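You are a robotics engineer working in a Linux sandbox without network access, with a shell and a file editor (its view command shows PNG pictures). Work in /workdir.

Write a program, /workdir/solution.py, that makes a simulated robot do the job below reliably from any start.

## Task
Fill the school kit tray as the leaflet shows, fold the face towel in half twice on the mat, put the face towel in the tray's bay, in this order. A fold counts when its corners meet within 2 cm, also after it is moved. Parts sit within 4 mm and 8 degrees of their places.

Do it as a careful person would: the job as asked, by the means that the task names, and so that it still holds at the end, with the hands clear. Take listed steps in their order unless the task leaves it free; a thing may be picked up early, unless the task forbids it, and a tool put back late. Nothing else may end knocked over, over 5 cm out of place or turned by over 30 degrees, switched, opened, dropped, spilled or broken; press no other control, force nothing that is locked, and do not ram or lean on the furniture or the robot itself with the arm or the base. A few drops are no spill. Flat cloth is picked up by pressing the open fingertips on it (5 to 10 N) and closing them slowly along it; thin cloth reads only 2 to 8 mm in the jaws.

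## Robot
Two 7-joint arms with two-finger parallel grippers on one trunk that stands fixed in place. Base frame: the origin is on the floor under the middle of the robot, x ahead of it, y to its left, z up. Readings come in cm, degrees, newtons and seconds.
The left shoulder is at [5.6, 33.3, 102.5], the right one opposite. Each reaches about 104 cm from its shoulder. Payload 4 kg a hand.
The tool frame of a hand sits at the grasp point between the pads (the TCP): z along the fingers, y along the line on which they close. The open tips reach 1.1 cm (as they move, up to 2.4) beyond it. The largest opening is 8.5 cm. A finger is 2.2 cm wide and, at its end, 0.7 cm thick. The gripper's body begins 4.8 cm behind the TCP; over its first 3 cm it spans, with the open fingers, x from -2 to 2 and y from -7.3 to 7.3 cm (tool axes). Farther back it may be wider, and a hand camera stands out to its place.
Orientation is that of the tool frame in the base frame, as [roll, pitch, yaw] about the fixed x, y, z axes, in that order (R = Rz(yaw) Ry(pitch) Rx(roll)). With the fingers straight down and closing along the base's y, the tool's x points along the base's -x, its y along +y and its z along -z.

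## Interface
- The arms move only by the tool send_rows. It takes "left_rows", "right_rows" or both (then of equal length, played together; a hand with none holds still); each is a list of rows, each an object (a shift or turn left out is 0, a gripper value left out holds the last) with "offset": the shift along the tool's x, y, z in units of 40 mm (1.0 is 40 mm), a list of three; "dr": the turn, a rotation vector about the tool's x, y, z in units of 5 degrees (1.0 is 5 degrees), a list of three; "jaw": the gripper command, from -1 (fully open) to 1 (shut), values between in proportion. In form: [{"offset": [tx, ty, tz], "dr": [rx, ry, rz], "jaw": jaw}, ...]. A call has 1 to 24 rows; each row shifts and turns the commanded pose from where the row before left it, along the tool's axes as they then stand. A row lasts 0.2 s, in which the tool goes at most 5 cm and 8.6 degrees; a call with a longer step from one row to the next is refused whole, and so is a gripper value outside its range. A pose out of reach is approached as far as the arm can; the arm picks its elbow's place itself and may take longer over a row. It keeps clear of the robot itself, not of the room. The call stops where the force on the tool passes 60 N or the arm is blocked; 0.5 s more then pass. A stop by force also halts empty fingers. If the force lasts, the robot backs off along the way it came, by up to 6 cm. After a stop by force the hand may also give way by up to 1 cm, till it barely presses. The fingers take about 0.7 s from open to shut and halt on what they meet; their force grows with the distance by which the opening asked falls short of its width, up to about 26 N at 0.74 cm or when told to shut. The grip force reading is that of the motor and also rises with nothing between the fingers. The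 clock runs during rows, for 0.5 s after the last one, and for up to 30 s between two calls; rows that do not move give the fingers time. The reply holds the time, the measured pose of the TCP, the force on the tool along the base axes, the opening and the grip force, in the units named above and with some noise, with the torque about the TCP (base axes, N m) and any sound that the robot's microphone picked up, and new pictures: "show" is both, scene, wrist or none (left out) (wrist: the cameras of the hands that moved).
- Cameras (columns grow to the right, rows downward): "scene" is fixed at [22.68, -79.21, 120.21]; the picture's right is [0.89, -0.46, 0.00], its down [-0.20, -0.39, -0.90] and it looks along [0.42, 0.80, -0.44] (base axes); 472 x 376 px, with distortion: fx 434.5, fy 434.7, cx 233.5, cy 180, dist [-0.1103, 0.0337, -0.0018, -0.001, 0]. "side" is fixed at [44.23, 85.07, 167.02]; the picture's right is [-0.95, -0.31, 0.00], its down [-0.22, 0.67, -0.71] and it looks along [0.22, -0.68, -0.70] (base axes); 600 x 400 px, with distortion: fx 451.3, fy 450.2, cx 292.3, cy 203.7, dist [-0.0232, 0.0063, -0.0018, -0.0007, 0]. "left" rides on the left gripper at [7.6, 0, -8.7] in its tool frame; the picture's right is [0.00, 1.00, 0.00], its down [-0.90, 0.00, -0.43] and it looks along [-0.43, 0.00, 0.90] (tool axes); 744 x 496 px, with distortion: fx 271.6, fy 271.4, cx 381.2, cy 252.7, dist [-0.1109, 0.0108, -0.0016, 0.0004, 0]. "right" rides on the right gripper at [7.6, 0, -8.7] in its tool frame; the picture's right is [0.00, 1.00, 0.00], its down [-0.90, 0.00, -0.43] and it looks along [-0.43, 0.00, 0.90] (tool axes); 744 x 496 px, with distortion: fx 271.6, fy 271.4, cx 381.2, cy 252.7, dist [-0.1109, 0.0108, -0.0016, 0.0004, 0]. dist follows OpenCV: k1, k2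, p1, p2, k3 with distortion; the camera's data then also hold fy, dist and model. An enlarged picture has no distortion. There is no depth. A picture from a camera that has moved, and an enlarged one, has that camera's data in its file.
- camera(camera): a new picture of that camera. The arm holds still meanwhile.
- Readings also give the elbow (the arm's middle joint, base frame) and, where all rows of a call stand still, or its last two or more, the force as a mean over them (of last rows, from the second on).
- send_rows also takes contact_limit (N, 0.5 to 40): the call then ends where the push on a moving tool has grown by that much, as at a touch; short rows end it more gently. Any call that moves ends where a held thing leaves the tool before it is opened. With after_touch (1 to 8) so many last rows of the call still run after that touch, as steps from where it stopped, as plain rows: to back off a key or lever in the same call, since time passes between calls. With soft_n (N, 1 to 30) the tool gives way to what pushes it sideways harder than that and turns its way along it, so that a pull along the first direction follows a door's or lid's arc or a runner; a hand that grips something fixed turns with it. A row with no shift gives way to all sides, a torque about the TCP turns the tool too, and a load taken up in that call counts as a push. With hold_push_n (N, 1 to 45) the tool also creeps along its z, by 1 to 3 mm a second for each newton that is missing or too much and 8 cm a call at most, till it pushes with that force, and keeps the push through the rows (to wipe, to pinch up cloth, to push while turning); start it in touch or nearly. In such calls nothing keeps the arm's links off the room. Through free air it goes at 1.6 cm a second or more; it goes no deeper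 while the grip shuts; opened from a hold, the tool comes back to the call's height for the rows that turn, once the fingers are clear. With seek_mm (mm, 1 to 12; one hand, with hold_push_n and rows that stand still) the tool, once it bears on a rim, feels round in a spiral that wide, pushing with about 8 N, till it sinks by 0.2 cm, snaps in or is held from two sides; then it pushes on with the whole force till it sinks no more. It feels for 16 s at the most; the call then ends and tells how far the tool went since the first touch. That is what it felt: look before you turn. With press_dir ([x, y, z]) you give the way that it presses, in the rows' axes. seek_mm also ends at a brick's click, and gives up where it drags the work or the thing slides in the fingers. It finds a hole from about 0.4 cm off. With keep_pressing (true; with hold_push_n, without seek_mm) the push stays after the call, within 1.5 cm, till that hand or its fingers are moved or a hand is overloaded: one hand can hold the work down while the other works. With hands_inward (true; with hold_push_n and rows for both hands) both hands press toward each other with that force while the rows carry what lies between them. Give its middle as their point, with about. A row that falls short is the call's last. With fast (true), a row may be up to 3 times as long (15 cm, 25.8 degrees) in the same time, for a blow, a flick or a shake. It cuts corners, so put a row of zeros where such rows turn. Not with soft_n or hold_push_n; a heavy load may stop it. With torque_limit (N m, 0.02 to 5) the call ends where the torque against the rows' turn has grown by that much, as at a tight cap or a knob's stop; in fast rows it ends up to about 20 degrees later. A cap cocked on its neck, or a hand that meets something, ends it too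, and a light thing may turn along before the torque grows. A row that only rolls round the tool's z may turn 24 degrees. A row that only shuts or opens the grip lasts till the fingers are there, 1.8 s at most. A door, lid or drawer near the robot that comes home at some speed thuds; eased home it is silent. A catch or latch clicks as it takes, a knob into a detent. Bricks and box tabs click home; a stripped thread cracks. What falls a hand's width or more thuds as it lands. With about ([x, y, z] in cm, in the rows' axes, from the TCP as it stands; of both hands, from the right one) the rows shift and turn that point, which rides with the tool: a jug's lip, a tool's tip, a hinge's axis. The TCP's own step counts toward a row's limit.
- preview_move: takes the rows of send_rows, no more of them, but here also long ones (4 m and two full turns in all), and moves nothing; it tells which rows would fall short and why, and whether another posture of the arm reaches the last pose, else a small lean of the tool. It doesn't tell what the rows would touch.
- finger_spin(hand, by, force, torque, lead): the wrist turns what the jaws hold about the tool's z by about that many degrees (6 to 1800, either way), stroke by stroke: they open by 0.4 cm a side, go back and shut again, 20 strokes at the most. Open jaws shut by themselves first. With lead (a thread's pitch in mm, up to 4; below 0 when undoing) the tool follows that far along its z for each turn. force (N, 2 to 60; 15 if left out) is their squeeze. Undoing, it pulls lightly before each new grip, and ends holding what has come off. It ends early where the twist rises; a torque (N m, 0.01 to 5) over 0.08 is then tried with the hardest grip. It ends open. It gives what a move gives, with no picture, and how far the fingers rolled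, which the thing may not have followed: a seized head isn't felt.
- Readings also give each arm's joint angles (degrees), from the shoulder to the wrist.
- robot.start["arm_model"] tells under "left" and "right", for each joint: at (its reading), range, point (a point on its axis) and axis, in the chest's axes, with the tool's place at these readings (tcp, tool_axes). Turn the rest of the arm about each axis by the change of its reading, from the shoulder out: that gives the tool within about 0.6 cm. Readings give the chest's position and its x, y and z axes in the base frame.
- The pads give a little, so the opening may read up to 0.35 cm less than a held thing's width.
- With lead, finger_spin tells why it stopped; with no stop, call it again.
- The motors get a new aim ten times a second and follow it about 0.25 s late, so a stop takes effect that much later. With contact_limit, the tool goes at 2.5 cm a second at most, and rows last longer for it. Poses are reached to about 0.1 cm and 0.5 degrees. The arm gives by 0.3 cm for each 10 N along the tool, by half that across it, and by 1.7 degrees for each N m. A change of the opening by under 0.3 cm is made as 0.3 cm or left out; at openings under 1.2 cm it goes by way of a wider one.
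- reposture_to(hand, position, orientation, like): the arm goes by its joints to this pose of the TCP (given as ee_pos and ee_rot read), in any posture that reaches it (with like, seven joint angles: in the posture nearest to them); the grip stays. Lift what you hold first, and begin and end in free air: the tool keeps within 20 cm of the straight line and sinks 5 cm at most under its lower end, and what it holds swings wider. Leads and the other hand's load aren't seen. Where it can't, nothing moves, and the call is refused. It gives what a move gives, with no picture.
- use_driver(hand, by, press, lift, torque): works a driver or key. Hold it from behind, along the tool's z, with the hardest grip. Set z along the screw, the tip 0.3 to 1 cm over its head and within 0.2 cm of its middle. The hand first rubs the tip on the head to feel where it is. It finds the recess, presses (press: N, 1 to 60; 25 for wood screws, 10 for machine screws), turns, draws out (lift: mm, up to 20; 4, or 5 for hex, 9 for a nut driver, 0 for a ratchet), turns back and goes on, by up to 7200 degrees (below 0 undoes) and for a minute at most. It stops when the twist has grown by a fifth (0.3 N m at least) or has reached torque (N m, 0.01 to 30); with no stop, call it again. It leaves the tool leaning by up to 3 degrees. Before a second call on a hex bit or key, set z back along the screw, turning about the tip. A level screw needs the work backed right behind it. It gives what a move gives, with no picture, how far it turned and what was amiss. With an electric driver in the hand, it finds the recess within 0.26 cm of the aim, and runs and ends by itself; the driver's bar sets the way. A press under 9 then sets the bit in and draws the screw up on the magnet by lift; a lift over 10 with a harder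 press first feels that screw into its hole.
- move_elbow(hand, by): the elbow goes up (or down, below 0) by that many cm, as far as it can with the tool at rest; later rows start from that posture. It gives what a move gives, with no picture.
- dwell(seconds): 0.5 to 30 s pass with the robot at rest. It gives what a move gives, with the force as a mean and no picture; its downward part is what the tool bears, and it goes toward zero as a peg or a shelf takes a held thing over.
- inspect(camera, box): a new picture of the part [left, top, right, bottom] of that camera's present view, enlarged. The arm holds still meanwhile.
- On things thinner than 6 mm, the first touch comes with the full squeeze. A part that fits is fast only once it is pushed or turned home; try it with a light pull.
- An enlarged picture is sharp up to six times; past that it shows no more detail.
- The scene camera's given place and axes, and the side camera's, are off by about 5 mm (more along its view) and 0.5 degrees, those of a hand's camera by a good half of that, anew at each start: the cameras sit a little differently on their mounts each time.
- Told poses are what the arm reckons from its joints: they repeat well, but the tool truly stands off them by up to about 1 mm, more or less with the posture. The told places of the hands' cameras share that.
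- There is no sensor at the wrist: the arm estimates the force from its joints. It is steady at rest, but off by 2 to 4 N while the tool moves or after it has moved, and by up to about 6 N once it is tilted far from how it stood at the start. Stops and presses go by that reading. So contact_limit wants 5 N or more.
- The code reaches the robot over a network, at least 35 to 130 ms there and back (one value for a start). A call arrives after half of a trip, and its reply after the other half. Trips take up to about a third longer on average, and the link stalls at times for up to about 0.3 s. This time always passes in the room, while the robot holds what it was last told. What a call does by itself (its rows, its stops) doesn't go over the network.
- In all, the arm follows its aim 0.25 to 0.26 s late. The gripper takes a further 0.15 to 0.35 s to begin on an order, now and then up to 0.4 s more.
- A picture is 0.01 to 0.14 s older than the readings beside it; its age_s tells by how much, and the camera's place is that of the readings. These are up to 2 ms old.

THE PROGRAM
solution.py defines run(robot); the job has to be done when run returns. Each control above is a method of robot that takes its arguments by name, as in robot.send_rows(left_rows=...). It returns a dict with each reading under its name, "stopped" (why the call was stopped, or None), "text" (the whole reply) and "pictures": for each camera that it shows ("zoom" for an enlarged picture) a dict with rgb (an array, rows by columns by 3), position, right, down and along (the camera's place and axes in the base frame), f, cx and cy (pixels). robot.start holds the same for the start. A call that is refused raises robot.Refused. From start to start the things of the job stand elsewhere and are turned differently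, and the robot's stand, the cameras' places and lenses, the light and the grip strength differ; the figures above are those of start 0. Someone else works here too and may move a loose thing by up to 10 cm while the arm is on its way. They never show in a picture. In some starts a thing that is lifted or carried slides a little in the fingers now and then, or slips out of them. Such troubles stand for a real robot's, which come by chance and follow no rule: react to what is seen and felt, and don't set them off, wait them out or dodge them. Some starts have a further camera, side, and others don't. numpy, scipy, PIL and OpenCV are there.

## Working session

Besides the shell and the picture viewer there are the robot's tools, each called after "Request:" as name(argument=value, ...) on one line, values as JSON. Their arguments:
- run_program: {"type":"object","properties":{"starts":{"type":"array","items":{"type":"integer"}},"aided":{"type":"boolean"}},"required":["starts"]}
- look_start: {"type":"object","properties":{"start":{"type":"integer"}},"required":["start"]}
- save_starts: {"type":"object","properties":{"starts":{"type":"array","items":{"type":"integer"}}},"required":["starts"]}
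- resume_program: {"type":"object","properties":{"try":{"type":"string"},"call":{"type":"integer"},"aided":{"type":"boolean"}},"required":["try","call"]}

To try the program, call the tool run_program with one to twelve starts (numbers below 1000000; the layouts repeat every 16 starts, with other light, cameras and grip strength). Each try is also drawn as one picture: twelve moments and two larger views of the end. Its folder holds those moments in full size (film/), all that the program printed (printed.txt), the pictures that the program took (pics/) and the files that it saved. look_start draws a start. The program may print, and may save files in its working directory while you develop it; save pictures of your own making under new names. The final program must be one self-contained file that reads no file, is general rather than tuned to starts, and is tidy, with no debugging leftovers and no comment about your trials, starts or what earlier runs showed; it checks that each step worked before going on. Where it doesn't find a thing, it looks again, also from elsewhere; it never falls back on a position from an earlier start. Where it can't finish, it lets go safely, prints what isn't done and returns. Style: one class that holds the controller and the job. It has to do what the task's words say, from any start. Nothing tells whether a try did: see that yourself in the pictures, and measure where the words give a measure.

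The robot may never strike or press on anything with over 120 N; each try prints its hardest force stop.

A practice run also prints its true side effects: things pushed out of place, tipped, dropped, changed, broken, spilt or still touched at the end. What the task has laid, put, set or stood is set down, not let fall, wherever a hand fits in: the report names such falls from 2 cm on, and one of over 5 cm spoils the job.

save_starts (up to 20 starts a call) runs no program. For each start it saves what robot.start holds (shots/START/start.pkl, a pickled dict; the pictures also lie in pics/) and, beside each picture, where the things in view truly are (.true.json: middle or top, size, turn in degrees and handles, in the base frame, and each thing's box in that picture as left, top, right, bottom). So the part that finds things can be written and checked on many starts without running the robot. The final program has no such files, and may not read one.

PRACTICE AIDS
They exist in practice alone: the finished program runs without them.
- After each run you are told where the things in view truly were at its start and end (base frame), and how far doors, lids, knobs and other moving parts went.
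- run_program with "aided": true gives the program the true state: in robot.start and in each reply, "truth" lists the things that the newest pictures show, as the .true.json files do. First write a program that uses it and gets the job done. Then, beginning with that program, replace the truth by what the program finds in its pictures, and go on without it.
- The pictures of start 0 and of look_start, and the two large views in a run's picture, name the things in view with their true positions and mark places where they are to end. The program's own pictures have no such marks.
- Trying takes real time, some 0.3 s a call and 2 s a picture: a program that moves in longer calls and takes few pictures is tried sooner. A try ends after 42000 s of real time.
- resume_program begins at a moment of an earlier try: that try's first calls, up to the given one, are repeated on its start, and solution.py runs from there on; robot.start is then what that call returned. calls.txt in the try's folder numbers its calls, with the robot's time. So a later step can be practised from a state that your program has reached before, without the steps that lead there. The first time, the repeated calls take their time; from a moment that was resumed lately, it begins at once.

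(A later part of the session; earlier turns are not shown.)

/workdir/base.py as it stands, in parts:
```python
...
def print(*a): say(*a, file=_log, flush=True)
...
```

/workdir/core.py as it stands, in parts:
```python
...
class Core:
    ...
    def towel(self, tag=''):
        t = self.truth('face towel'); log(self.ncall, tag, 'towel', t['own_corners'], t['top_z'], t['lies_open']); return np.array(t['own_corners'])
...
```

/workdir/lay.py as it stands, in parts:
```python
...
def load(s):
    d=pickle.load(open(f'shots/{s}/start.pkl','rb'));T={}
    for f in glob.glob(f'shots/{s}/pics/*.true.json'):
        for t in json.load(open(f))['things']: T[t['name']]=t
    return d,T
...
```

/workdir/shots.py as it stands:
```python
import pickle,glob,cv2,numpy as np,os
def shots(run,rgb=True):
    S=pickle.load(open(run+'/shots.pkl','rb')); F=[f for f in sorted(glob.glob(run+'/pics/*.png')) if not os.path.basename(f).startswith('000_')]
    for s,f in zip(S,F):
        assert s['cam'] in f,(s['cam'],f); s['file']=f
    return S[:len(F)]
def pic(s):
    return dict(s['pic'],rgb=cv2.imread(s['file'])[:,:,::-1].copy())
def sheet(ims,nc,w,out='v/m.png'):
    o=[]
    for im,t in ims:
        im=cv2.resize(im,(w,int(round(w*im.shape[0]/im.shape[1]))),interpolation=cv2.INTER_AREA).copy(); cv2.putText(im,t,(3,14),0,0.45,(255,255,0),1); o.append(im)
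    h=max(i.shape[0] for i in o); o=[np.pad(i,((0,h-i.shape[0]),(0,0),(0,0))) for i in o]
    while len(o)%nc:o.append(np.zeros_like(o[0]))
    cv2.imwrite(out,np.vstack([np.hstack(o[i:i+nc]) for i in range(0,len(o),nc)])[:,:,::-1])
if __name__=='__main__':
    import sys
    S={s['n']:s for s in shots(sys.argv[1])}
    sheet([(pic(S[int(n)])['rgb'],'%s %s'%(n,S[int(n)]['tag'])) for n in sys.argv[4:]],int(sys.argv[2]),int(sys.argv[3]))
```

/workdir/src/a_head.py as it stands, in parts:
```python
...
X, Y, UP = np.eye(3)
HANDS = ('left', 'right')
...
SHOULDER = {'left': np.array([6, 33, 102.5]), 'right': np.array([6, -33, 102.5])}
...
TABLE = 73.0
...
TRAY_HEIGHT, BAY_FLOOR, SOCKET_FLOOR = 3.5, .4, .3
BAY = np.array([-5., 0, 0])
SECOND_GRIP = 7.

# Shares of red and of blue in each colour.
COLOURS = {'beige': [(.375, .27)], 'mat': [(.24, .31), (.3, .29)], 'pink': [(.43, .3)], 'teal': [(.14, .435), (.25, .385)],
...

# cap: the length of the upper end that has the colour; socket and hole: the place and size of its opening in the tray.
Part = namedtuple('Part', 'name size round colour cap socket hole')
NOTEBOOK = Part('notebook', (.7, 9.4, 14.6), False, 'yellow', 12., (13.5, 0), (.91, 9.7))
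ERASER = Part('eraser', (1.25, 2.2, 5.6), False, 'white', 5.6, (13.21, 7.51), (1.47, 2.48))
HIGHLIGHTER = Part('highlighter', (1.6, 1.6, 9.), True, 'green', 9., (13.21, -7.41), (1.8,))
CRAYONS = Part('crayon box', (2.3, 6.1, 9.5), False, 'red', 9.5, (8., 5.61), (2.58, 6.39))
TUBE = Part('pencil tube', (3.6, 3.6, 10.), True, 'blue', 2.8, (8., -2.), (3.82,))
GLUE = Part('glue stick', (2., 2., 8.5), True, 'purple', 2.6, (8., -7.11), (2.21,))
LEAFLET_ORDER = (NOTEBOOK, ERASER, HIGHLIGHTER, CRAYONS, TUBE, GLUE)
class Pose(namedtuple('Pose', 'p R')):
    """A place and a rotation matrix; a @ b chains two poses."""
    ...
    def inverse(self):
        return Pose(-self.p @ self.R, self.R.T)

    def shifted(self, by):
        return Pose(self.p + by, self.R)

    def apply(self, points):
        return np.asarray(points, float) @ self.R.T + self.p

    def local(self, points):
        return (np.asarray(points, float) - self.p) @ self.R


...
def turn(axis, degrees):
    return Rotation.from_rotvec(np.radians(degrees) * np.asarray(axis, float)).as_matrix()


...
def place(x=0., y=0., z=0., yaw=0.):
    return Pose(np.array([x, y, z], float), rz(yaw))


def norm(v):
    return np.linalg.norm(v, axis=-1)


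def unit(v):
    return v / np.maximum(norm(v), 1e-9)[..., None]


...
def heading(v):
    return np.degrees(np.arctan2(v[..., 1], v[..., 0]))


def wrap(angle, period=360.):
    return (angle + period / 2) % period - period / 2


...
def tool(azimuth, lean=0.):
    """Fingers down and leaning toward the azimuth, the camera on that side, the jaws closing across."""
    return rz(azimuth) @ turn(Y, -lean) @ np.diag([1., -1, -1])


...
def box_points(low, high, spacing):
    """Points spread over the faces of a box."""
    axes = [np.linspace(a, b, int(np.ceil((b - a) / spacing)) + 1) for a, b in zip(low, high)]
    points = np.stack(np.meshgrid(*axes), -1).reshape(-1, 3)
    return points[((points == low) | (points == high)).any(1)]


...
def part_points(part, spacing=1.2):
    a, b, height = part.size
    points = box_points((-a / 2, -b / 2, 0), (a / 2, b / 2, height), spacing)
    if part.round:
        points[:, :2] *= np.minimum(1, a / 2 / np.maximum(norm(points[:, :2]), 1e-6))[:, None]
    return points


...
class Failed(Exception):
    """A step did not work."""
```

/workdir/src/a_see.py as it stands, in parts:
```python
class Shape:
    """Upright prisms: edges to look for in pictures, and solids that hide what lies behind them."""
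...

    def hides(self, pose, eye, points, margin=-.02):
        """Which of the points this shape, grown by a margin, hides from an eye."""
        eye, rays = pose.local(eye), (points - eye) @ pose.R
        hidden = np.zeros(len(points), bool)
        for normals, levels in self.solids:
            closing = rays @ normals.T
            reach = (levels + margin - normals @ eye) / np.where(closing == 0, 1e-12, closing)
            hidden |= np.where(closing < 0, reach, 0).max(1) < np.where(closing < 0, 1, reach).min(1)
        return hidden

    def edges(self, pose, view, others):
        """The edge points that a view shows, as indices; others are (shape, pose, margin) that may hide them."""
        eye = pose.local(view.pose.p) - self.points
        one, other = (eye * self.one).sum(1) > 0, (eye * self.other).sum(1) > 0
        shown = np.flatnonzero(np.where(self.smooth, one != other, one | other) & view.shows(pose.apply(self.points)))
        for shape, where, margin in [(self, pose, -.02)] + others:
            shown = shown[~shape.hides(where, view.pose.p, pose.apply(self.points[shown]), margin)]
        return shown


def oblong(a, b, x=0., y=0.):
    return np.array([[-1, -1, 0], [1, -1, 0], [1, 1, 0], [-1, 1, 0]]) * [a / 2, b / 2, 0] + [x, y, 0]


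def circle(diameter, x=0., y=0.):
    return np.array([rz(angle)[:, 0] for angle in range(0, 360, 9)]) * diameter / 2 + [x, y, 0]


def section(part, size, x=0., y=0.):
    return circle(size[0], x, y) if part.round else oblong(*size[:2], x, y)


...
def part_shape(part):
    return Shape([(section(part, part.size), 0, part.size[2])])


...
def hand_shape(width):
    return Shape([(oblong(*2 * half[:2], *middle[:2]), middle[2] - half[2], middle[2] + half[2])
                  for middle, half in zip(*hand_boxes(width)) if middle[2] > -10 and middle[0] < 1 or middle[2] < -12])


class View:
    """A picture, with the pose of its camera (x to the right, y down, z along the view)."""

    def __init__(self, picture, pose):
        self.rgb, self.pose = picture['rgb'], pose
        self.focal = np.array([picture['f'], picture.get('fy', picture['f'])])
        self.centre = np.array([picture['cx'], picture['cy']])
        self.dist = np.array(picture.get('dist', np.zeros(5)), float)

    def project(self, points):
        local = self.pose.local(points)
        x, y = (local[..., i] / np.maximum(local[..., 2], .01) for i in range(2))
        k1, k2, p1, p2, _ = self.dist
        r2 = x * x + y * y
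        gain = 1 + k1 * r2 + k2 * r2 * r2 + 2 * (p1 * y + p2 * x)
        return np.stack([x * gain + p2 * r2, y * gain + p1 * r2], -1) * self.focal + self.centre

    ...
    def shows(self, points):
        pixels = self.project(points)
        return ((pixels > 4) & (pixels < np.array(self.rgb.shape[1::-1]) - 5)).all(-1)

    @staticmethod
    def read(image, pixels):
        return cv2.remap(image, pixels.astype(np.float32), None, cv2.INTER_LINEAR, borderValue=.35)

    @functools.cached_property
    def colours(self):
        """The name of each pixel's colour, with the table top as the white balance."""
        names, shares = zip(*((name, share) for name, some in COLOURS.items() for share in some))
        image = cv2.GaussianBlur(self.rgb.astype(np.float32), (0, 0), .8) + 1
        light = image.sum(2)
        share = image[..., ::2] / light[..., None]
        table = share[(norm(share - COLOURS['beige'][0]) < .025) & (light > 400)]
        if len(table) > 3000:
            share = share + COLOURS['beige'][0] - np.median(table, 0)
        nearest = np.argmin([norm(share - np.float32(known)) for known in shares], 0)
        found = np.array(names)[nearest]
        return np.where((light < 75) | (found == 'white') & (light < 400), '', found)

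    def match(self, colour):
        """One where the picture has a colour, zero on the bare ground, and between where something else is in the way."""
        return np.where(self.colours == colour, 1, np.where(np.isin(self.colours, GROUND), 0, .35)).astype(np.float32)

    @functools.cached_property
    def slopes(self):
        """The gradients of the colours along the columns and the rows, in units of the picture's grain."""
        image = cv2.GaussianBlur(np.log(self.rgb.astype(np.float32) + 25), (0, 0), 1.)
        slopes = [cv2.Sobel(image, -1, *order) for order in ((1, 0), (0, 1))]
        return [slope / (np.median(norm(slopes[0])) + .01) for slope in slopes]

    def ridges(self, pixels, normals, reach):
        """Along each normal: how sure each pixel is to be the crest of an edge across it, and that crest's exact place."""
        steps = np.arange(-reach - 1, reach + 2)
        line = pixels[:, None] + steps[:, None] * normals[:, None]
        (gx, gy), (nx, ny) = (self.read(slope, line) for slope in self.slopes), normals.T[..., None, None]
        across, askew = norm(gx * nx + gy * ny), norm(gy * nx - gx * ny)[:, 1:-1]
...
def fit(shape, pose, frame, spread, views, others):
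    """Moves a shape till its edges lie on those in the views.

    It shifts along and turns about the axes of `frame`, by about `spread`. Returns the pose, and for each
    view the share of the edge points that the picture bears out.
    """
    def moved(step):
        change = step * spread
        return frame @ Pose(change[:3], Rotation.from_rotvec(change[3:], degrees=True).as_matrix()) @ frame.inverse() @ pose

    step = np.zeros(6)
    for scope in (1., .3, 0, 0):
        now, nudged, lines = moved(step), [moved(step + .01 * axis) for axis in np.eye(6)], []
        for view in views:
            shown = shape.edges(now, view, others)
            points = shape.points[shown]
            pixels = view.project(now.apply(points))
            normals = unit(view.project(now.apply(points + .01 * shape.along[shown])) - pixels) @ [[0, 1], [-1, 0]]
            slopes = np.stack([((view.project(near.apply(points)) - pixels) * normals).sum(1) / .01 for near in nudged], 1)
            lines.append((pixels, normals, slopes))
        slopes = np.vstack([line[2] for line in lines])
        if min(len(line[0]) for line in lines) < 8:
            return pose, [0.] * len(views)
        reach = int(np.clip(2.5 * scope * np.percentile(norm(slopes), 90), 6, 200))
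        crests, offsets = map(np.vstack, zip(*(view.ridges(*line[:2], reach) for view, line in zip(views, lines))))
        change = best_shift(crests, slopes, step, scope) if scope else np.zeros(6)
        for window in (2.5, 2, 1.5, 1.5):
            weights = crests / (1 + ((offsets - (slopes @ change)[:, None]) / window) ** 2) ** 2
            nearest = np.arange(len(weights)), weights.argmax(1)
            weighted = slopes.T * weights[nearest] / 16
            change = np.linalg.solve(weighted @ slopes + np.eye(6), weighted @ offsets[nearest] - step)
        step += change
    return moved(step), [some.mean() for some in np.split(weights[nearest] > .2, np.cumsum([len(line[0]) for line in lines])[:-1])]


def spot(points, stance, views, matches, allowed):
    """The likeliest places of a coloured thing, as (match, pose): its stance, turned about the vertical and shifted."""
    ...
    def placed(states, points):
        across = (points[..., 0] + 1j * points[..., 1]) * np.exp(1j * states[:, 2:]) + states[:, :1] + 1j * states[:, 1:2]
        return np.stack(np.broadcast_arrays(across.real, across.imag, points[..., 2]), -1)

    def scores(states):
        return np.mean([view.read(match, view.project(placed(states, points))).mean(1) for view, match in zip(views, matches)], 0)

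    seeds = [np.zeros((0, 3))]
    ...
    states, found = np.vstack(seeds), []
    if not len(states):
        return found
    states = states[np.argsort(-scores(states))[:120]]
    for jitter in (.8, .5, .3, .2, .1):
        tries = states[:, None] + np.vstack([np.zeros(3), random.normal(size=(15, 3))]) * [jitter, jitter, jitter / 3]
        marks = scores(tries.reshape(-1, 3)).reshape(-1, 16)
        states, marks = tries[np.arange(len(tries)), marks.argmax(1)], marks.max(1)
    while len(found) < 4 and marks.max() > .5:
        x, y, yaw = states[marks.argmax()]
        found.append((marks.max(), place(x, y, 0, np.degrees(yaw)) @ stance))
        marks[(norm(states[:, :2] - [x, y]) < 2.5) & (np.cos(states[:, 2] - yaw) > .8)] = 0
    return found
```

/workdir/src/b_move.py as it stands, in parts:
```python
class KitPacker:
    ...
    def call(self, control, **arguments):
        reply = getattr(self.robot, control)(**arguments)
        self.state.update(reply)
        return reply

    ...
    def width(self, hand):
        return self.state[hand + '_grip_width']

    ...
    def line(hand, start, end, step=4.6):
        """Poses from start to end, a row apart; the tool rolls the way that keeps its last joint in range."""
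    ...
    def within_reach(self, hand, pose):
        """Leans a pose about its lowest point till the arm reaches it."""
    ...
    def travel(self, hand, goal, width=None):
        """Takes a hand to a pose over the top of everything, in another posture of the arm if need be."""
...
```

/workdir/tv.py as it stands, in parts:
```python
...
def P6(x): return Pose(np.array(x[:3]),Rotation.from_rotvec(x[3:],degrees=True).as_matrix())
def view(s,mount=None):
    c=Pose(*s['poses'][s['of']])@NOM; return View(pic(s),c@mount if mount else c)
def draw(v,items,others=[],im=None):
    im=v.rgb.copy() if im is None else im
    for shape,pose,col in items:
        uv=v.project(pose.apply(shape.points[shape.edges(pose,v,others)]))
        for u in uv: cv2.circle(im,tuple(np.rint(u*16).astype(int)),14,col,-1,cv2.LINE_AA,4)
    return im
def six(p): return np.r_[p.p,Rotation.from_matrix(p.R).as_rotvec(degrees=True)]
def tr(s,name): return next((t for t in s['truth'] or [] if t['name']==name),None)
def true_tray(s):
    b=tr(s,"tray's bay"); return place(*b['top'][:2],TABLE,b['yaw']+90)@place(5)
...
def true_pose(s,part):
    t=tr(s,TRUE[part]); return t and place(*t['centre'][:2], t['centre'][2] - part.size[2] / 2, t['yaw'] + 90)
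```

View /workdir/v/m.png

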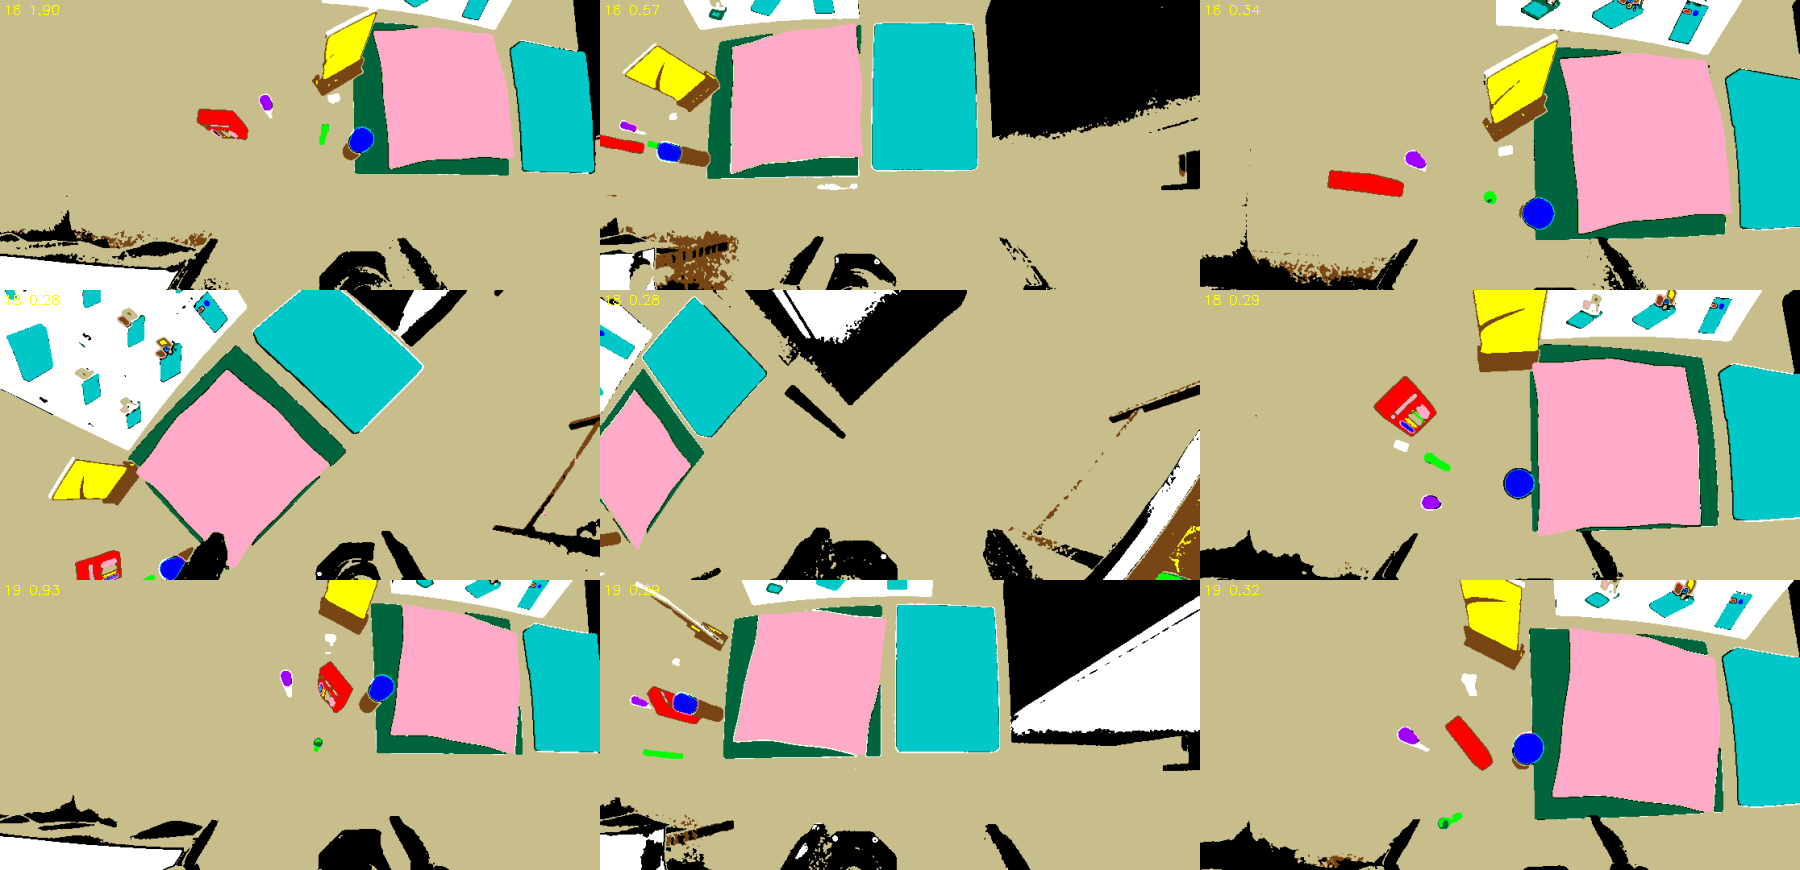

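```bash
cd /workdir; python - <<'E'
s=open('/workdir/src/a_see.py').read()
a=s.index("    @functools.cached_property\n    def colours"); b=s.index("    @functools.cached_property\n    def slopes")
s=s[:a]+'''    @functools.cached_property
    def colours(self):
        """A mask for each colour, with the table top as the white balance."""
        image = cv2.GaussianBlur(self.rgb.astype(np.float32), (0, 0), .8) + 1
        light = image @ np.ones(3, np.float32)
        share = (image[..., 0] + 1j * image[..., 2]) / light
        beige = COLOURS['beige'][0]
        table = share[(np.abs(share - beige) < .025) & (light > 400)]
        if len(table) > 3000:
            share += beige - complex(np.median(table.real), np.median(table.imag))
        gaps = {name: np.min([np.abs(share - known) for known in some], 0) for name, some in COLOURS.items()}
        least = np.min(list(gaps.values()), 0)
        return {name: (gap == least) & (light > {'white': 400, 'beige': 200}.get(name, 75)) for name, gap in gaps.items()}

    def match(self, colour, covered=()):
        """One where the picture has a colour, zero on the bare ground, and between where other things are."""
        ground = np.any([self.colours[name] for name in GROUND], 0)
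        match = np.where(self.colours[colour], 1, np.where(ground, 0, UNSEEN)).astype(np.float32)
        for points in covered:
            cv2.fillConvexPoly(match, cv2.convexHull(np.clip(self.project(points), -2000, 3000).astype(np.int32)), UNSEEN)
        return match

'''+s[b:]
s=s.replace("borderValue=.35","borderValue=UNSEEN")
s=s.replace('''    """A picture, with the pose of its camera (x to the right, y down, z along the view)."""

    def __init__(self, picture, pose):
        self.rgb, self.pose = picture['rgb'], pose
''','''    """A picture, with the pose of its camera (x to the right, y down, z along the view) and of the hands."""

    def __init__(self, picture, pose, hands):
        self.rgb, self.pose, self.hands = picture['rgb'], pose, hands
        self.size = np.array(self.rgb.shape[1::-1])
''').replace("np.array(self.rgb.shape[1::-1]) - 5","self.size - 5").replace("[(self, pose, -.02)] + others:","[(self, pose, -.02)] + view.hands + others:").replace("points, margin=-.02):","points, margin):")
s=s.replace('''class View:''','''BLOCK = Shape([(oblong(10, 20, 10), 0, TRAY_HEIGHT)],
              [section(part, part.hole, *part.socket) + TRAY_HEIGHT * UP for part in LEAFLET_ORDER])
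WALLS = Shape([(outline, 0, TRAY_HEIGHT) for outline in (oblong(.4, 20, -14.8), oblong(20, .4, -5, 9.8), oblong(20, .4, -5, -9.8))])
STAND = Shape([(oblong(4.4, 10.6), 0, .8), (oblong(2.4, 10.6), .8, 3.3)])
PAD = np.array([(1.21, -2.63, 0), (1.21, .34, 0), (1.1, .77, 0), (.78, 1.08, 0), (.35, 1.2, 0)])
OPEN_FINGERS = Shape([(np.vstack([PAD, PAD[::-1] * [-1, 1, 1]]), *ends) for ends in ((4.33, 4.86), (-4.86, -4.33))])


def coloured_points(part, R):
    """Points that show a part's colour. White shows only on the face that is uppermost under the rotation R."""
    half = np.array([*part.size[:2], part.cap]) / 2
    grid = np.array(list(itertools.product((-1, 0, 1), (-1, -.35, .35, 1), np.linspace(-1, 1, 5))))
    if part.round:
        grid[:, :2] /= np.maximum(norm(grid[:, :2]), 1)[:, None]
    points = grid * (half - .2)
    if part.colour == 'white':
        axis = np.abs(R[2]).argmax()
        points[:, axis] = half[axis] * np.sign(R[2, axis])
    return points + (part.size[2] - half[2]) * UP


class View:''')
s=s.replace("Returns the pose, and for each\n    view the share of the edge points that the picture bears out.","Returns the pose, and the share\n    of the edge points that the pictures bear out.")
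s=s.replace("""        now, nudged, lines = moved(step), [moved(step + .01 * axis) for axis in np.eye(6)], []
        for view in views:
            shown = shape.edges(now, view, others)
            points = shape.points[shown]
            pixels = view.project(now.apply(points))
            normals = unit(view.project(now.apply(points + .01 * shape.along[shown])) - pixels) @ [[0, 1], [-1, 0]]
            slopes = np.stack([((view.project(near.apply(points)) - pixels) * normals).sum(1) / .01 for near in nudged], 1)
            lines.append((pixels, normals, slopes))
        slopes = np.vstack([line[2] for line in lines])
        if min(len(line[0]) for line in lines) < 8:
            return pose, [0.] * len(views)
        reach = int(np.clip(2.5 * scope * np.percentile(norm(slopes), 90), 6, 200))
        crests, offsets = map(np.vstack, zip(*(view.ridges(*line[:2], reach) for view, line in zip(views, lines))))
""","""        now, nudged, lines, slopes = moved(step), [moved(step + .01 * axis) for axis in np.eye(6)], [], []
        for view in views:
            shown = shape.edges(now, view, others)
            points = shape.points[shown]
            pixels = view.project(now.apply(points))
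            normals = unit(view.project(now.apply(points + .01 * shape.along[shown])) - pixels) @ [[0, 1], [-1, 0]]
            slopes.append(np.stack([((view.project(near.apply(points)) - pixels) * normals).sum(1) / .01 for near in nudged], 1))
            lines += [(view, pixels, normals)] if len(shown) else []
        slopes = np.vstack(slopes)
        if len(slopes) < 20:
            return pose, 0.
        reach = int(np.clip(2.5 * scope * np.percentile(norm(slopes), 90), 6, 200))
        crests, offsets = map(np.vstack, zip(*(view.ridges(pixels, normals, reach) for view, pixels, normals in lines)))
""")
s=s.replace("return moved(step), [some.mean() for some in np.split(weights[nearest] > .2, np.cumsum([len(line[0]) for line in lines])[:-1])]","return moved(step), (weights[nearest] > .2).mean()")
open('/workdir/src/a_see.py','w').write(s)
s=open('/workdir/src/a_head.py').read()
a=s.index("# Shares of red"); b=s.index("# cap: the")
s=s[:a]+"""# The share of red in each colour, and its share of blue as the imaginary part.
COLOURS = {'beige': [.375 + .27j], 'mat': [.24 + .31j, .3 + .29j], 'pink': [.43 + .3j], 'teal': [.14 + .435j, .25 + .385j],
           'white': [.338 + .315j], 'brown': [.46 + .2j], 'yellow': [.54 + .05j, .49 + .12j], 'red': [.6 + .17j, .69 + .12j],
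           'green': [.24 + .2j, .3 + .17j], 'blue': [.18 + .52j, .24 + .46j], 'purple': [.37 + .41j]}
GROUND = ('beige', 'mat', 'pink', 'teal')
UNSEEN = .35

"""+s[b:]
open('/workdir/src/a_head.py','w').write(s)
E
cat > src/c_see.py <<'E'

    # ------------------------------------------------------------------ seeing

    def look(self, hand, points=None):
        """A picture from a hand's camera at rest: all of its view, or enlarged round some points."""
        self.call('dwell', seconds=.5)
        pose = self.pose(hand) @ self.mount[hand]
        hands = [(hand_shape(round(self.width(each), 1)), self.pose(each), .03) for each in HANDS]
        if points is None:
            return View(self.call('camera', camera=hand)['pictures'][hand], pose, hands)
        wide = View(self.robot.start['pictures'][hand], pose, hands)
        pixels = np.clip(wide.project(points), 0, wide.size)
        half = wide.size / 2 * np.clip(((np.ptp(pixels, axis=0) + 24) / wide.size).max(), .17, .9)
        middle = np.clip((pixels.min(0) + pixels.max(0)) / 2, half, wide.size - half)
        box = np.r_[middle - half, middle + half].astype(int).tolist()
        return View(self.call('inspect', camera=hand, box=box)['pictures']['zoom'], pose, hands)

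    def calibrate(self, hand):
        """Finds how a camera sits on its hand, from the open fingers against the towel."""
        for u in (-2, 4, -8):
            over = self.bench.apply([u, MAT[1], 24])
            self.travel(hand, self.within_reach(hand, Pose(over, tool(heading(over - SHOULDER[hand]), 33))), width=8.5)
            fingers = Pose(np.zeros(3), turn(X, 90))
            view = self.look(hand, (self.pose(hand) @ fingers).apply(OPEN_FINGERS.points))
            view.hands, fingers = [], self.pose(hand) @ fingers
            seen, support = fit(OPEN_FINGERS, fingers, view.pose, (.25, .25, .5, .1, .1, .3), [view], [])
            if support > .55:
                self.mount[hand] = self.pose(hand).inverse() @ fingers @ seen.inverse() @ view.pose
                return
        raise Failed('the %s camera does not see its fingers' % hand)

    def in_sight(self, without):
        """The things that may hide a part, or the tray, as (shape, pose, margin)."""
        things = [(part_shape(part), pose, .15) for part, pose in self.places.items() if part is not without]
        things += [(STAND, self.stand, .15)] if self.stand else []
        return things + ([(BLOCK, self.tray, .05), (WALLS, self.tray, .1)] if without else [])

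    def fit_tray(self, guess, view, spread):
        return fit(BLOCK, guess, guess @ place(10, 0, TRAY_HEIGHT), spread, [view], self.in_sight(None))

    def locate_tray(self, views):
        """Searches pictures for the tray; tells whether it is in one."""
        points = box_points((-14.5, -9.5, 3), (14.5, 9.5, 3), 2.5)
        guesses = spot(points, place(z=TABLE), views, [view.match('teal') for view in views], lambda p: p[:, 0] > 20)
        fits = [self.fit_tray(guess @ place(yaw=yaw), view, (.6, .6, .3, .2, .2, 2))
                for _, guess in guesses[:2] for yaw in (0, 180) for view in views if view.shows(guess.p)]
        pose, support = max(fits, key=lambda found: found[1], default=(None, 0))
        if support > .6:
            self.tray = place(*pose.p[:2], TABLE, heading(pose.R[:, 0]))
        return support > .6

    def ground(self, point):
        """The height on which a thing would lie at a point."""
        u, v, _ = self.tray.local(point)
        if abs(u) < 15 and abs(v) < 10:
            return TABLE + (TRAY_HEIGHT if u > 5 else BAY_FLOOR)
        return TABLE + TOWEL_THICKNESS * (np.abs(self.bench.local(point) - MAT)[:2].max() < TOWEL / 2)

    def on_table(self, points):
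        u, v, _ = self.bench.local(points).T
        return (u > -27) & (v > -15) & (v < 103) & (u < np.where((v > 9) & (v < 58), 21, 43))

    def locate(self, part, views, stances):
        """Searches pictures for a part in some stances; returns (how sure, pose)."""
        covered = [self.bench.apply(LEAFLET)]
        covered += [pose.apply(part_points(other, 50.) * 1.05) for other, pose in self.places.items() if other is not part]
        matches = [view.match(part.colour, covered if part.colour == 'white' else []) for view in views]
        found = [(0., None)]
        for stance in stances:
            points = coloured_points(part, stance.R)
            for _, guess in spot(points, stance.shifted((TABLE + .3) * UP), views, matches, self.on_table)[:2]:
                middle = guess.apply(part.size[2] / 2 * UP)
                guess = guess.shifted((self.ground(middle) - TABLE - .3) * UP)
                pose, support = fit(part_shape(part), guess, Pose(middle, np.eye(3)), (.4, .4, .15, .5, .5, 8), views, self.in_sight(part))
                match = [view.read(match, view.project(pose.apply(points))[None]).mean() for view, match in zip(views, matches)]
                found.append((support * min(1, max(match) / .8) * min(1, min(match) / .3), pose))
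        return max(found, key=lambda option: option[0])
E
python - <<'E'
s=open('/workdir/src/a_head.py').read()
s=s.replace("SECOND_GRIP = 7.\n","MAT = np.array([1, 31.5, 0])\nLEAFLET = np.array([(u, v, z) for u, z in ((19.5, 0), (37, 26)) for v in (10, 57)])\nTOWEL, TOWEL_THICKNESS = 30.2, .6\nSECOND_GRIP = 7.\n")
open('/workdir/src/a_head.py','w').write(s)
s=open('/workdir/tv.py').read()
s=s.replace("return View(pic(s),c@mount if mount else c)","return View(pic(s),c@mount if mount else c,[(hand_shape(round(s['widths'][h],1)),Pose(*s['poses'][h]),.03) for h in HANDS])")
s+='''
exec('class Job:\\n    tray=stand=bench=None\\n    def __init__(s): s.places={}\\n'+open('src/c_see.py').read()+open('src/d_plan.py').read())
'''
open('/workdir/tv.py','w').write(s)
E
cat > t7.py <<'E'
from tv import *
import glob,pickle
M=pickle.load(open('mounts.pkl','rb'))
for r in sorted(glob.glob('runs/016_*')):
    S=shots(r); B=true_tray(next(s for s in S if tr(s,"tray's bay"))); j=Job(); t0=time.time()
    ok=j.locate_tray([view(s) for s in S if s['tag']=='first']); o='%s tray %s %.0fs'%(r[-2:],ok and six(B.inverse()@j.tray)[[0,1,5]].round(1),time.time()-t0)
    j.bench=j.tray=B; V=[view(s,P6(M[r,'left'])) for s in S if s['tag']=='survey']; t0=time.time()
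    for p in (NOTEBOOK,TUBE,CRAYONS,GLUE,HIGHLIGHTER,ERASER):
        T=next(true_pose(s,p) for s in S if true_pose(s,p)); sure,P=j.locate(p,V,[place()])
        if P is None: o+=' | %s NONE'%p.name[:2]; continue
        j.places[p]=P; o+=' | %s %.2f %.2f %.0f'%(p.name[:2],sure,norm(P.p-T.p),0 if p.round else wrap(heading(P.R[:,0])-heading(T.R[:,0]),180))
        if p is NOTEBOOK: j.stand=P.shifted(-.3*UP)
    print(o,'%.0fs'%(time.time()-t0),flush=True)
E
python t7.py
```

```text
16 tray [ 0.3 -0.3  0. ] 2s | no 0.46 0.42 1 | pe 0.92 0.07 0 | cr 0.91 0.15 -1 | gl 0.69 0.05 0 | hi 0.82 0.08 0 | er 0.58 0.03 -1 2s
17 tray [ 0.1  0.  -0. ] 2s | no 0.48 1.10 14 | pe 0.94 0.10 0 | cr 0.94 0.10 0 | gl 0.75 0.10 0 | hi 0.89 0.11 0 | er 0.38 27.26 -69 2s
18 tray [ 0.2 -0.2 -0.3] 2s | no 0.56 0.34 6 | pe 0.90 0.05 0 | cr 0.90 0.05 1 | gl 0.60 0.06 0 | hi 0.91 0.08 0 | er 0.67 0.04 -4 2s
19 tray [-0.2  0.1  0.1] 2s | no 0.40 1.69 -29 | pe 0.80 0.06 0 | cr 0.88 0.15 -0 | gl 0.77 0.08 0 | hi 0.81 0.07 0 | er 0.61 0.08 0 2s
20 tray [0.1 0.1 0.2] 1s | no 0.63 0.38 -1 | pe 0.93 0.23 0 | cr 0.86 0.34 -0 | gl 0.67 0.21 0 | hi 0.91 0.34 0 | er 0.63 0.24 1 2s
22 tray [ 0.   0.3 -0. ] 1s | no 0.70 0.32 1 | pe 0.92 0.09 0 | cr 0.89 0.21 -0 | gl 0.66 0.11 0 | hi 0.91 0.16 0 | er 0.78 0.10 1 2s
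23 tray [ 0.5 -0.4  0.1] 2s | no 0.58 0.26 1 | pe 0.95 0.10 0 | cr 0.85 0.12 1 | gl 0.63 0.14 0 | hi 0.92 0.10 0 | er 0.18 0.60 -28 2s
24 tray [ 0.5 -0.2  0.2] 2s | no 0.64 0.29 2 | pe 0.98 0.08 0 | cr 0.82 0.11 -0 | gl 0.73 0.09 0 | hi 0.92 0.11 0 | er 0.65 0.06 -4 2s
25 tray [-0.   0.6 -0.1] 2s | no 0.63 0.37 -3 | pe 0.96 0.12 0 | cr 0.88 0.06 0 | gl 0.84 0.09 0 | hi 0.85 0.07 0 | er 0.70 0.02 -1 2s
26 tray [ 0.2  0.2 -0. ] 1s | no 0.12 0.99 62 | pe 0.94 0.08 0 | cr 0.86 0.11 0 | gl 0.73 0.14 0 | hi 0.91 0.15 0 | er 0.68 0.13 0 2s
27 tray [-0.7 -0.3 -0.1] 2s | no 0.66 0.33 1 | pe 0.95 0.07 0 | cr 0.90 0.12 -0 | gl 0.72 0.06 0 | hi 0.92 0.03 0 | er 0.65 0.05 2 2s
28 tray [ 0.2 -0.1 -0.1] 1s | no 0.42 0.81 -2 | pe 0.97 0.04 0 | cr 0.89 0.09 0 | gl 0.66 0.07 0 | hi 0.91 0.04 0 | er 0.62 0.08 -2 2s
```

```bash
cd /workdir; cat > t8.py <<'E'
from tv import *
import glob,pickle
M=pickle.load(open('mounts.pkl','rb')); ims=[]
for k,p in ((26,NOTEBOOK),(19,NOTEBOOK),(17,ERASER),(23,ERASER)):
    r='runs/016_start%d'%k; S=shots(r); j=Job(); j.bench=j.tray=true_tray(next(s for s in S if tr(s,"tray's bay")))
    V=[view(s,P6(M[r,'left'])) for s in S if s['tag']=='survey']; T=next(true_pose(s,p) for s in S if true_pose(s,p))
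    m=[v.match(p.colour) for v in V]; pts=coloured_points(p,np.eye(3))
    G=spot(pts,place(z=73.3),V,m,j.on_table); print(k,[(round(float(a),2),six(T.inverse()@g)[[0,1,5]]) for a,g in G],'true',[v.read(a,v.project(T.apply(pts))[None]).mean() for v,a in zip(V,m)])
    for v,a in zip(V,m):
        c=v.project(T.apply([0,0,p.size[2]/2])).astype(int); h=75 if p is NOTEBOOK else 30
        im=np.pad(v.rgb,((h,h),(h,h),(0,0)))[c[1]:c[1]+2*h,c[0]:c[0]+2*h]; a=np.pad(a,h)[c[1]:c[1]+2*h,c[0]:c[0]+2*h]
        d=np.pad(draw(v,[(part_shape(p),T,(0,0,255))]),((h,h),(h,h),(0,0)))[c[1]:c[1]+2*h,c[0]:c[0]+2*h]
        ims+=[(d if p is NOTEBOOK else im,str(k)),(np.dstack([a*255]*3).astype(np.uint8),'')]
sheet(ims,8,220)
E
python t8.py
```

```text
26 [(0.79, array([   0.92,   -0.62, -118.52])), (0.79, array([ 0.9 , -0.64, 61.36])), (0.78, array([ -0.16,   0.16, 174.47])), (0.77, array([-0.06, -1.08, 18.13]))] true [np.float32(0.6798503), np.float32(0.6726676)]
19 [(0.84, array([  1.78,  -0.24, -26.87])), (0.84, array([  1.78,  -0.03, 153.69])), (0.82, array([  3.8 ,  -1.33, -64.76])), (0.81, array([  1.31,  -0.76, 114.25]))] true [np.float32(0.6608064), np.float32(0.71256745)]
17 [(1.0, array([ 34.8 , -12.29,  31.24])), (1.0, array([ 22.23,   4.43, 145.29])), (1.0, array([32.52, -3.24, 36.65])), (1.0, array([ 25.9 ,   5.65, -59.78]))] true [np.float32(0.9782715), np.float32(1.0)]
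23 [(1.0, array([ 16.68, -50.28, 135.96])), (1.0, array([ 14.4 , -33.86, -26.53])), (1.0, array([ 17.53, -49.47,  31.39])), (1.0, array([ 17.57, -48.28,  89.16]))] true [np.float32(1.0), np.float32(0.92374676)]
```

View /workdir/v/m.png

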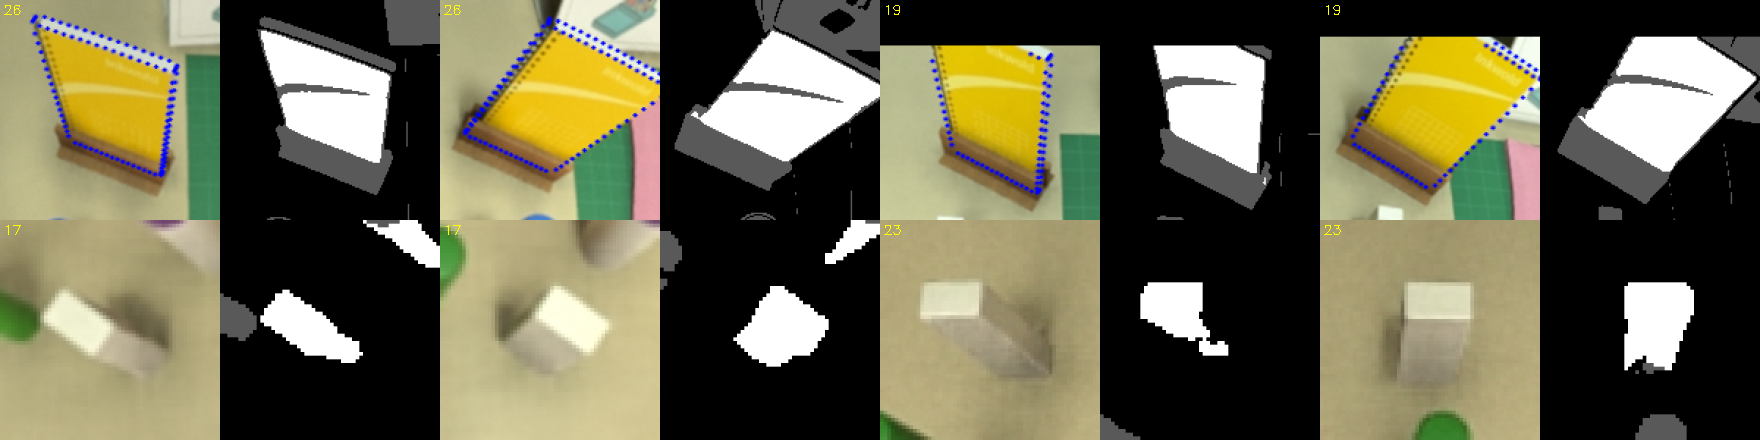

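```bash
cd /workdir; python - <<'E'
s=open('/workdir/src/a_see.py').read()
s=s.replace('''    def scores(states):
        return np.mean([view.read(match, view.project(placed(states, points))).mean(1) for view, match in zip(views, matches)], 0)
''','''    def scores(states):
        return np.mean([view.covers(match, placed(states, points)) for view, match in zip(views, matches)], 0)
''')
s=s.replace('''    @functools.cached_property
    def slopes''','''    def covers(self, match, bodies):
        """How well each body, given by its points, fills a patch of its colour and leaves none round it."""
        pixels, around = self.project(bodies), circle(2)[::3, :2]
        margin = .7 * self.focal[0] / norm(bodies[:, :1] - self.pose.p)[..., None]
        ring = np.take_along_axis(pixels, (pixels @ around.T).argmax(1)[..., None], 1) + margin * around
        return self.read(match, pixels).mean(1) - .5 * (self.read(match, ring) > .7).mean(1)

    @functools.cached_property
    def slopes''')
s=s.replace("marks.max() > .5:","marks.max() > .4:")
open('/workdir/src/a_see.py','w').write(s)
s=open('/workdir/src/c_see.py').read()
s=s.replace("match = [view.read(match, view.project(pose.apply(points))[None]).mean() for view, match in zip(views, matches)]","match = [view.covers(match, pose.apply(points)[None])[0] for view, match in zip(views, matches)]").replace("min(1, max(match) / .8) * min(1, min(match) / .3)","min(1, max(match) / .7) * np.clip(min(match) / .25, 0, 1)")
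open('/workdir/src/c_see.py','w').write(s)
E
sed -i "s/'yellow', 12\./'yellow', 10.5/" src/a_head.py; python t7.py
cat > t9.py <<'E'
from tv import *
import glob,pickle
M=pickle.load(open('mounts.pkl','rb')); ims=[]
for r in sorted(glob.glob('runs/016_*')):
    S=shots(r); B=true_tray(next(s for s in S if tr(s,"tray's bay"))); s=next(s for s in S if s['tag']=='towel' and s['of']=='right'); v=view(s,P6(M[r,'right']))
    U,V=np.meshgrid(np.arange(50,10,-.2),np.arange(75,-5,-.2),indexing='ij'); im=v.read(v.rgb,v.project(B.apply(np.stack([U,V,0*U],-1)))); im[::50,::3]=0; im[::3,25::50]=0; ims.append((im,r[-2:]))
sheet(ims,4,400)
E
python t9.py
```

```text
16 tray False 4s | no 0.66 0.41 1 | pe 0.92 0.07 0 | cr 0.91 0.15 -1 | gl 0.69 0.05 0 | hi 0.82 0.08 0 | er 0.58 0.03 -1 4s
17 tray [ 0.  -0.   0.6] 2s | no 0.44 0.94 20 | pe 0.94 0.10 0 | cr 0.94 0.11 0 | gl 0.75 0.10 0 | hi 0.89 0.11 0 | er 0.66 0.18 2 3s
18 tray False 3s | no 0.49 0.63 4 | pe 0.90 0.05 0 | cr 0.90 0.05 1 | gl 0.60 0.06 0 | hi 0.91 0.08 0 | er 0.67 0.04 -4 3s
19 tray False 2s | no 0.44 0.56 -17 | pe 0.80 0.06 0 | cr 0.88 0.15 -0 | gl 0.77 0.08 0 | hi 0.92 0.07 0 | er 0.61 0.09 2 3s
20 tray False 2s | no 0.58 0.65 -0 | pe 0.93 0.23 0 | cr 0.85 0.34 -0 | gl 0.67 0.21 0 | hi 0.91 0.34 0 | er 0.65 0.24 -1 4s
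22 tray [-0.2  0.2  0.4] 3s | no 0.82 0.32 1 | pe 0.92 0.09 0 | cr 0.89 0.21 -0 | gl 0.66 0.11 0 | hi 0.91 0.16 0 | er 0.65 0.08 10 4s
23 tray [ 0.6 -0.  -0.6] 5s | no 0.60 0.22 1 | pe 0.95 0.10 0 | cr 0.85 0.12 1 | gl 0.63 0.14 0 | hi 0.92 0.10 0 | er 0.18 0.60 -28 4s
24 tray False 3s | no 0.66 0.29 2 | pe 0.98 0.08 0 | cr 0.82 0.11 -0 | gl 0.73 0.09 0 | hi 0.92 0.11 0 | er 0.65 0.07 -4 4s
25 tray [ 0.   0.6 -0.9] 5s | no 0.61 0.30 -2 | pe 0.96 0.12 0 | cr 0.88 0.06 0 | gl 0.84 0.09 0 | hi 0.89 0.07 0 | er 0.70 0.02 -1 3s
26 tray [0.1 0.2 0.5] 5s | no 0.57 0.75 1 | pe 0.94 0.08 0 | cr 0.86 0.11 0 | gl 0.76 0.14 0 | hi 0.91 0.15 0 | er 0.68 0.13 -0 4s
27 tray [-0.4 -0.   2.9] 6s | no 0.66 0.32 1 | pe 0.95 0.07 0 | cr 0.90 0.12 -0 | gl 0.72 0.06 0 | hi 0.92 0.03 0 | er 0.65 0.05 2 5s
28 tray False 5s | no 0.49 0.65 2 | pe 0.97 0.04 0 | cr 0.90 0.09 0 | gl 0.66 0.07 0 | hi 0.91 0.04 0 | er 0.62 0.08 -5 4s
```

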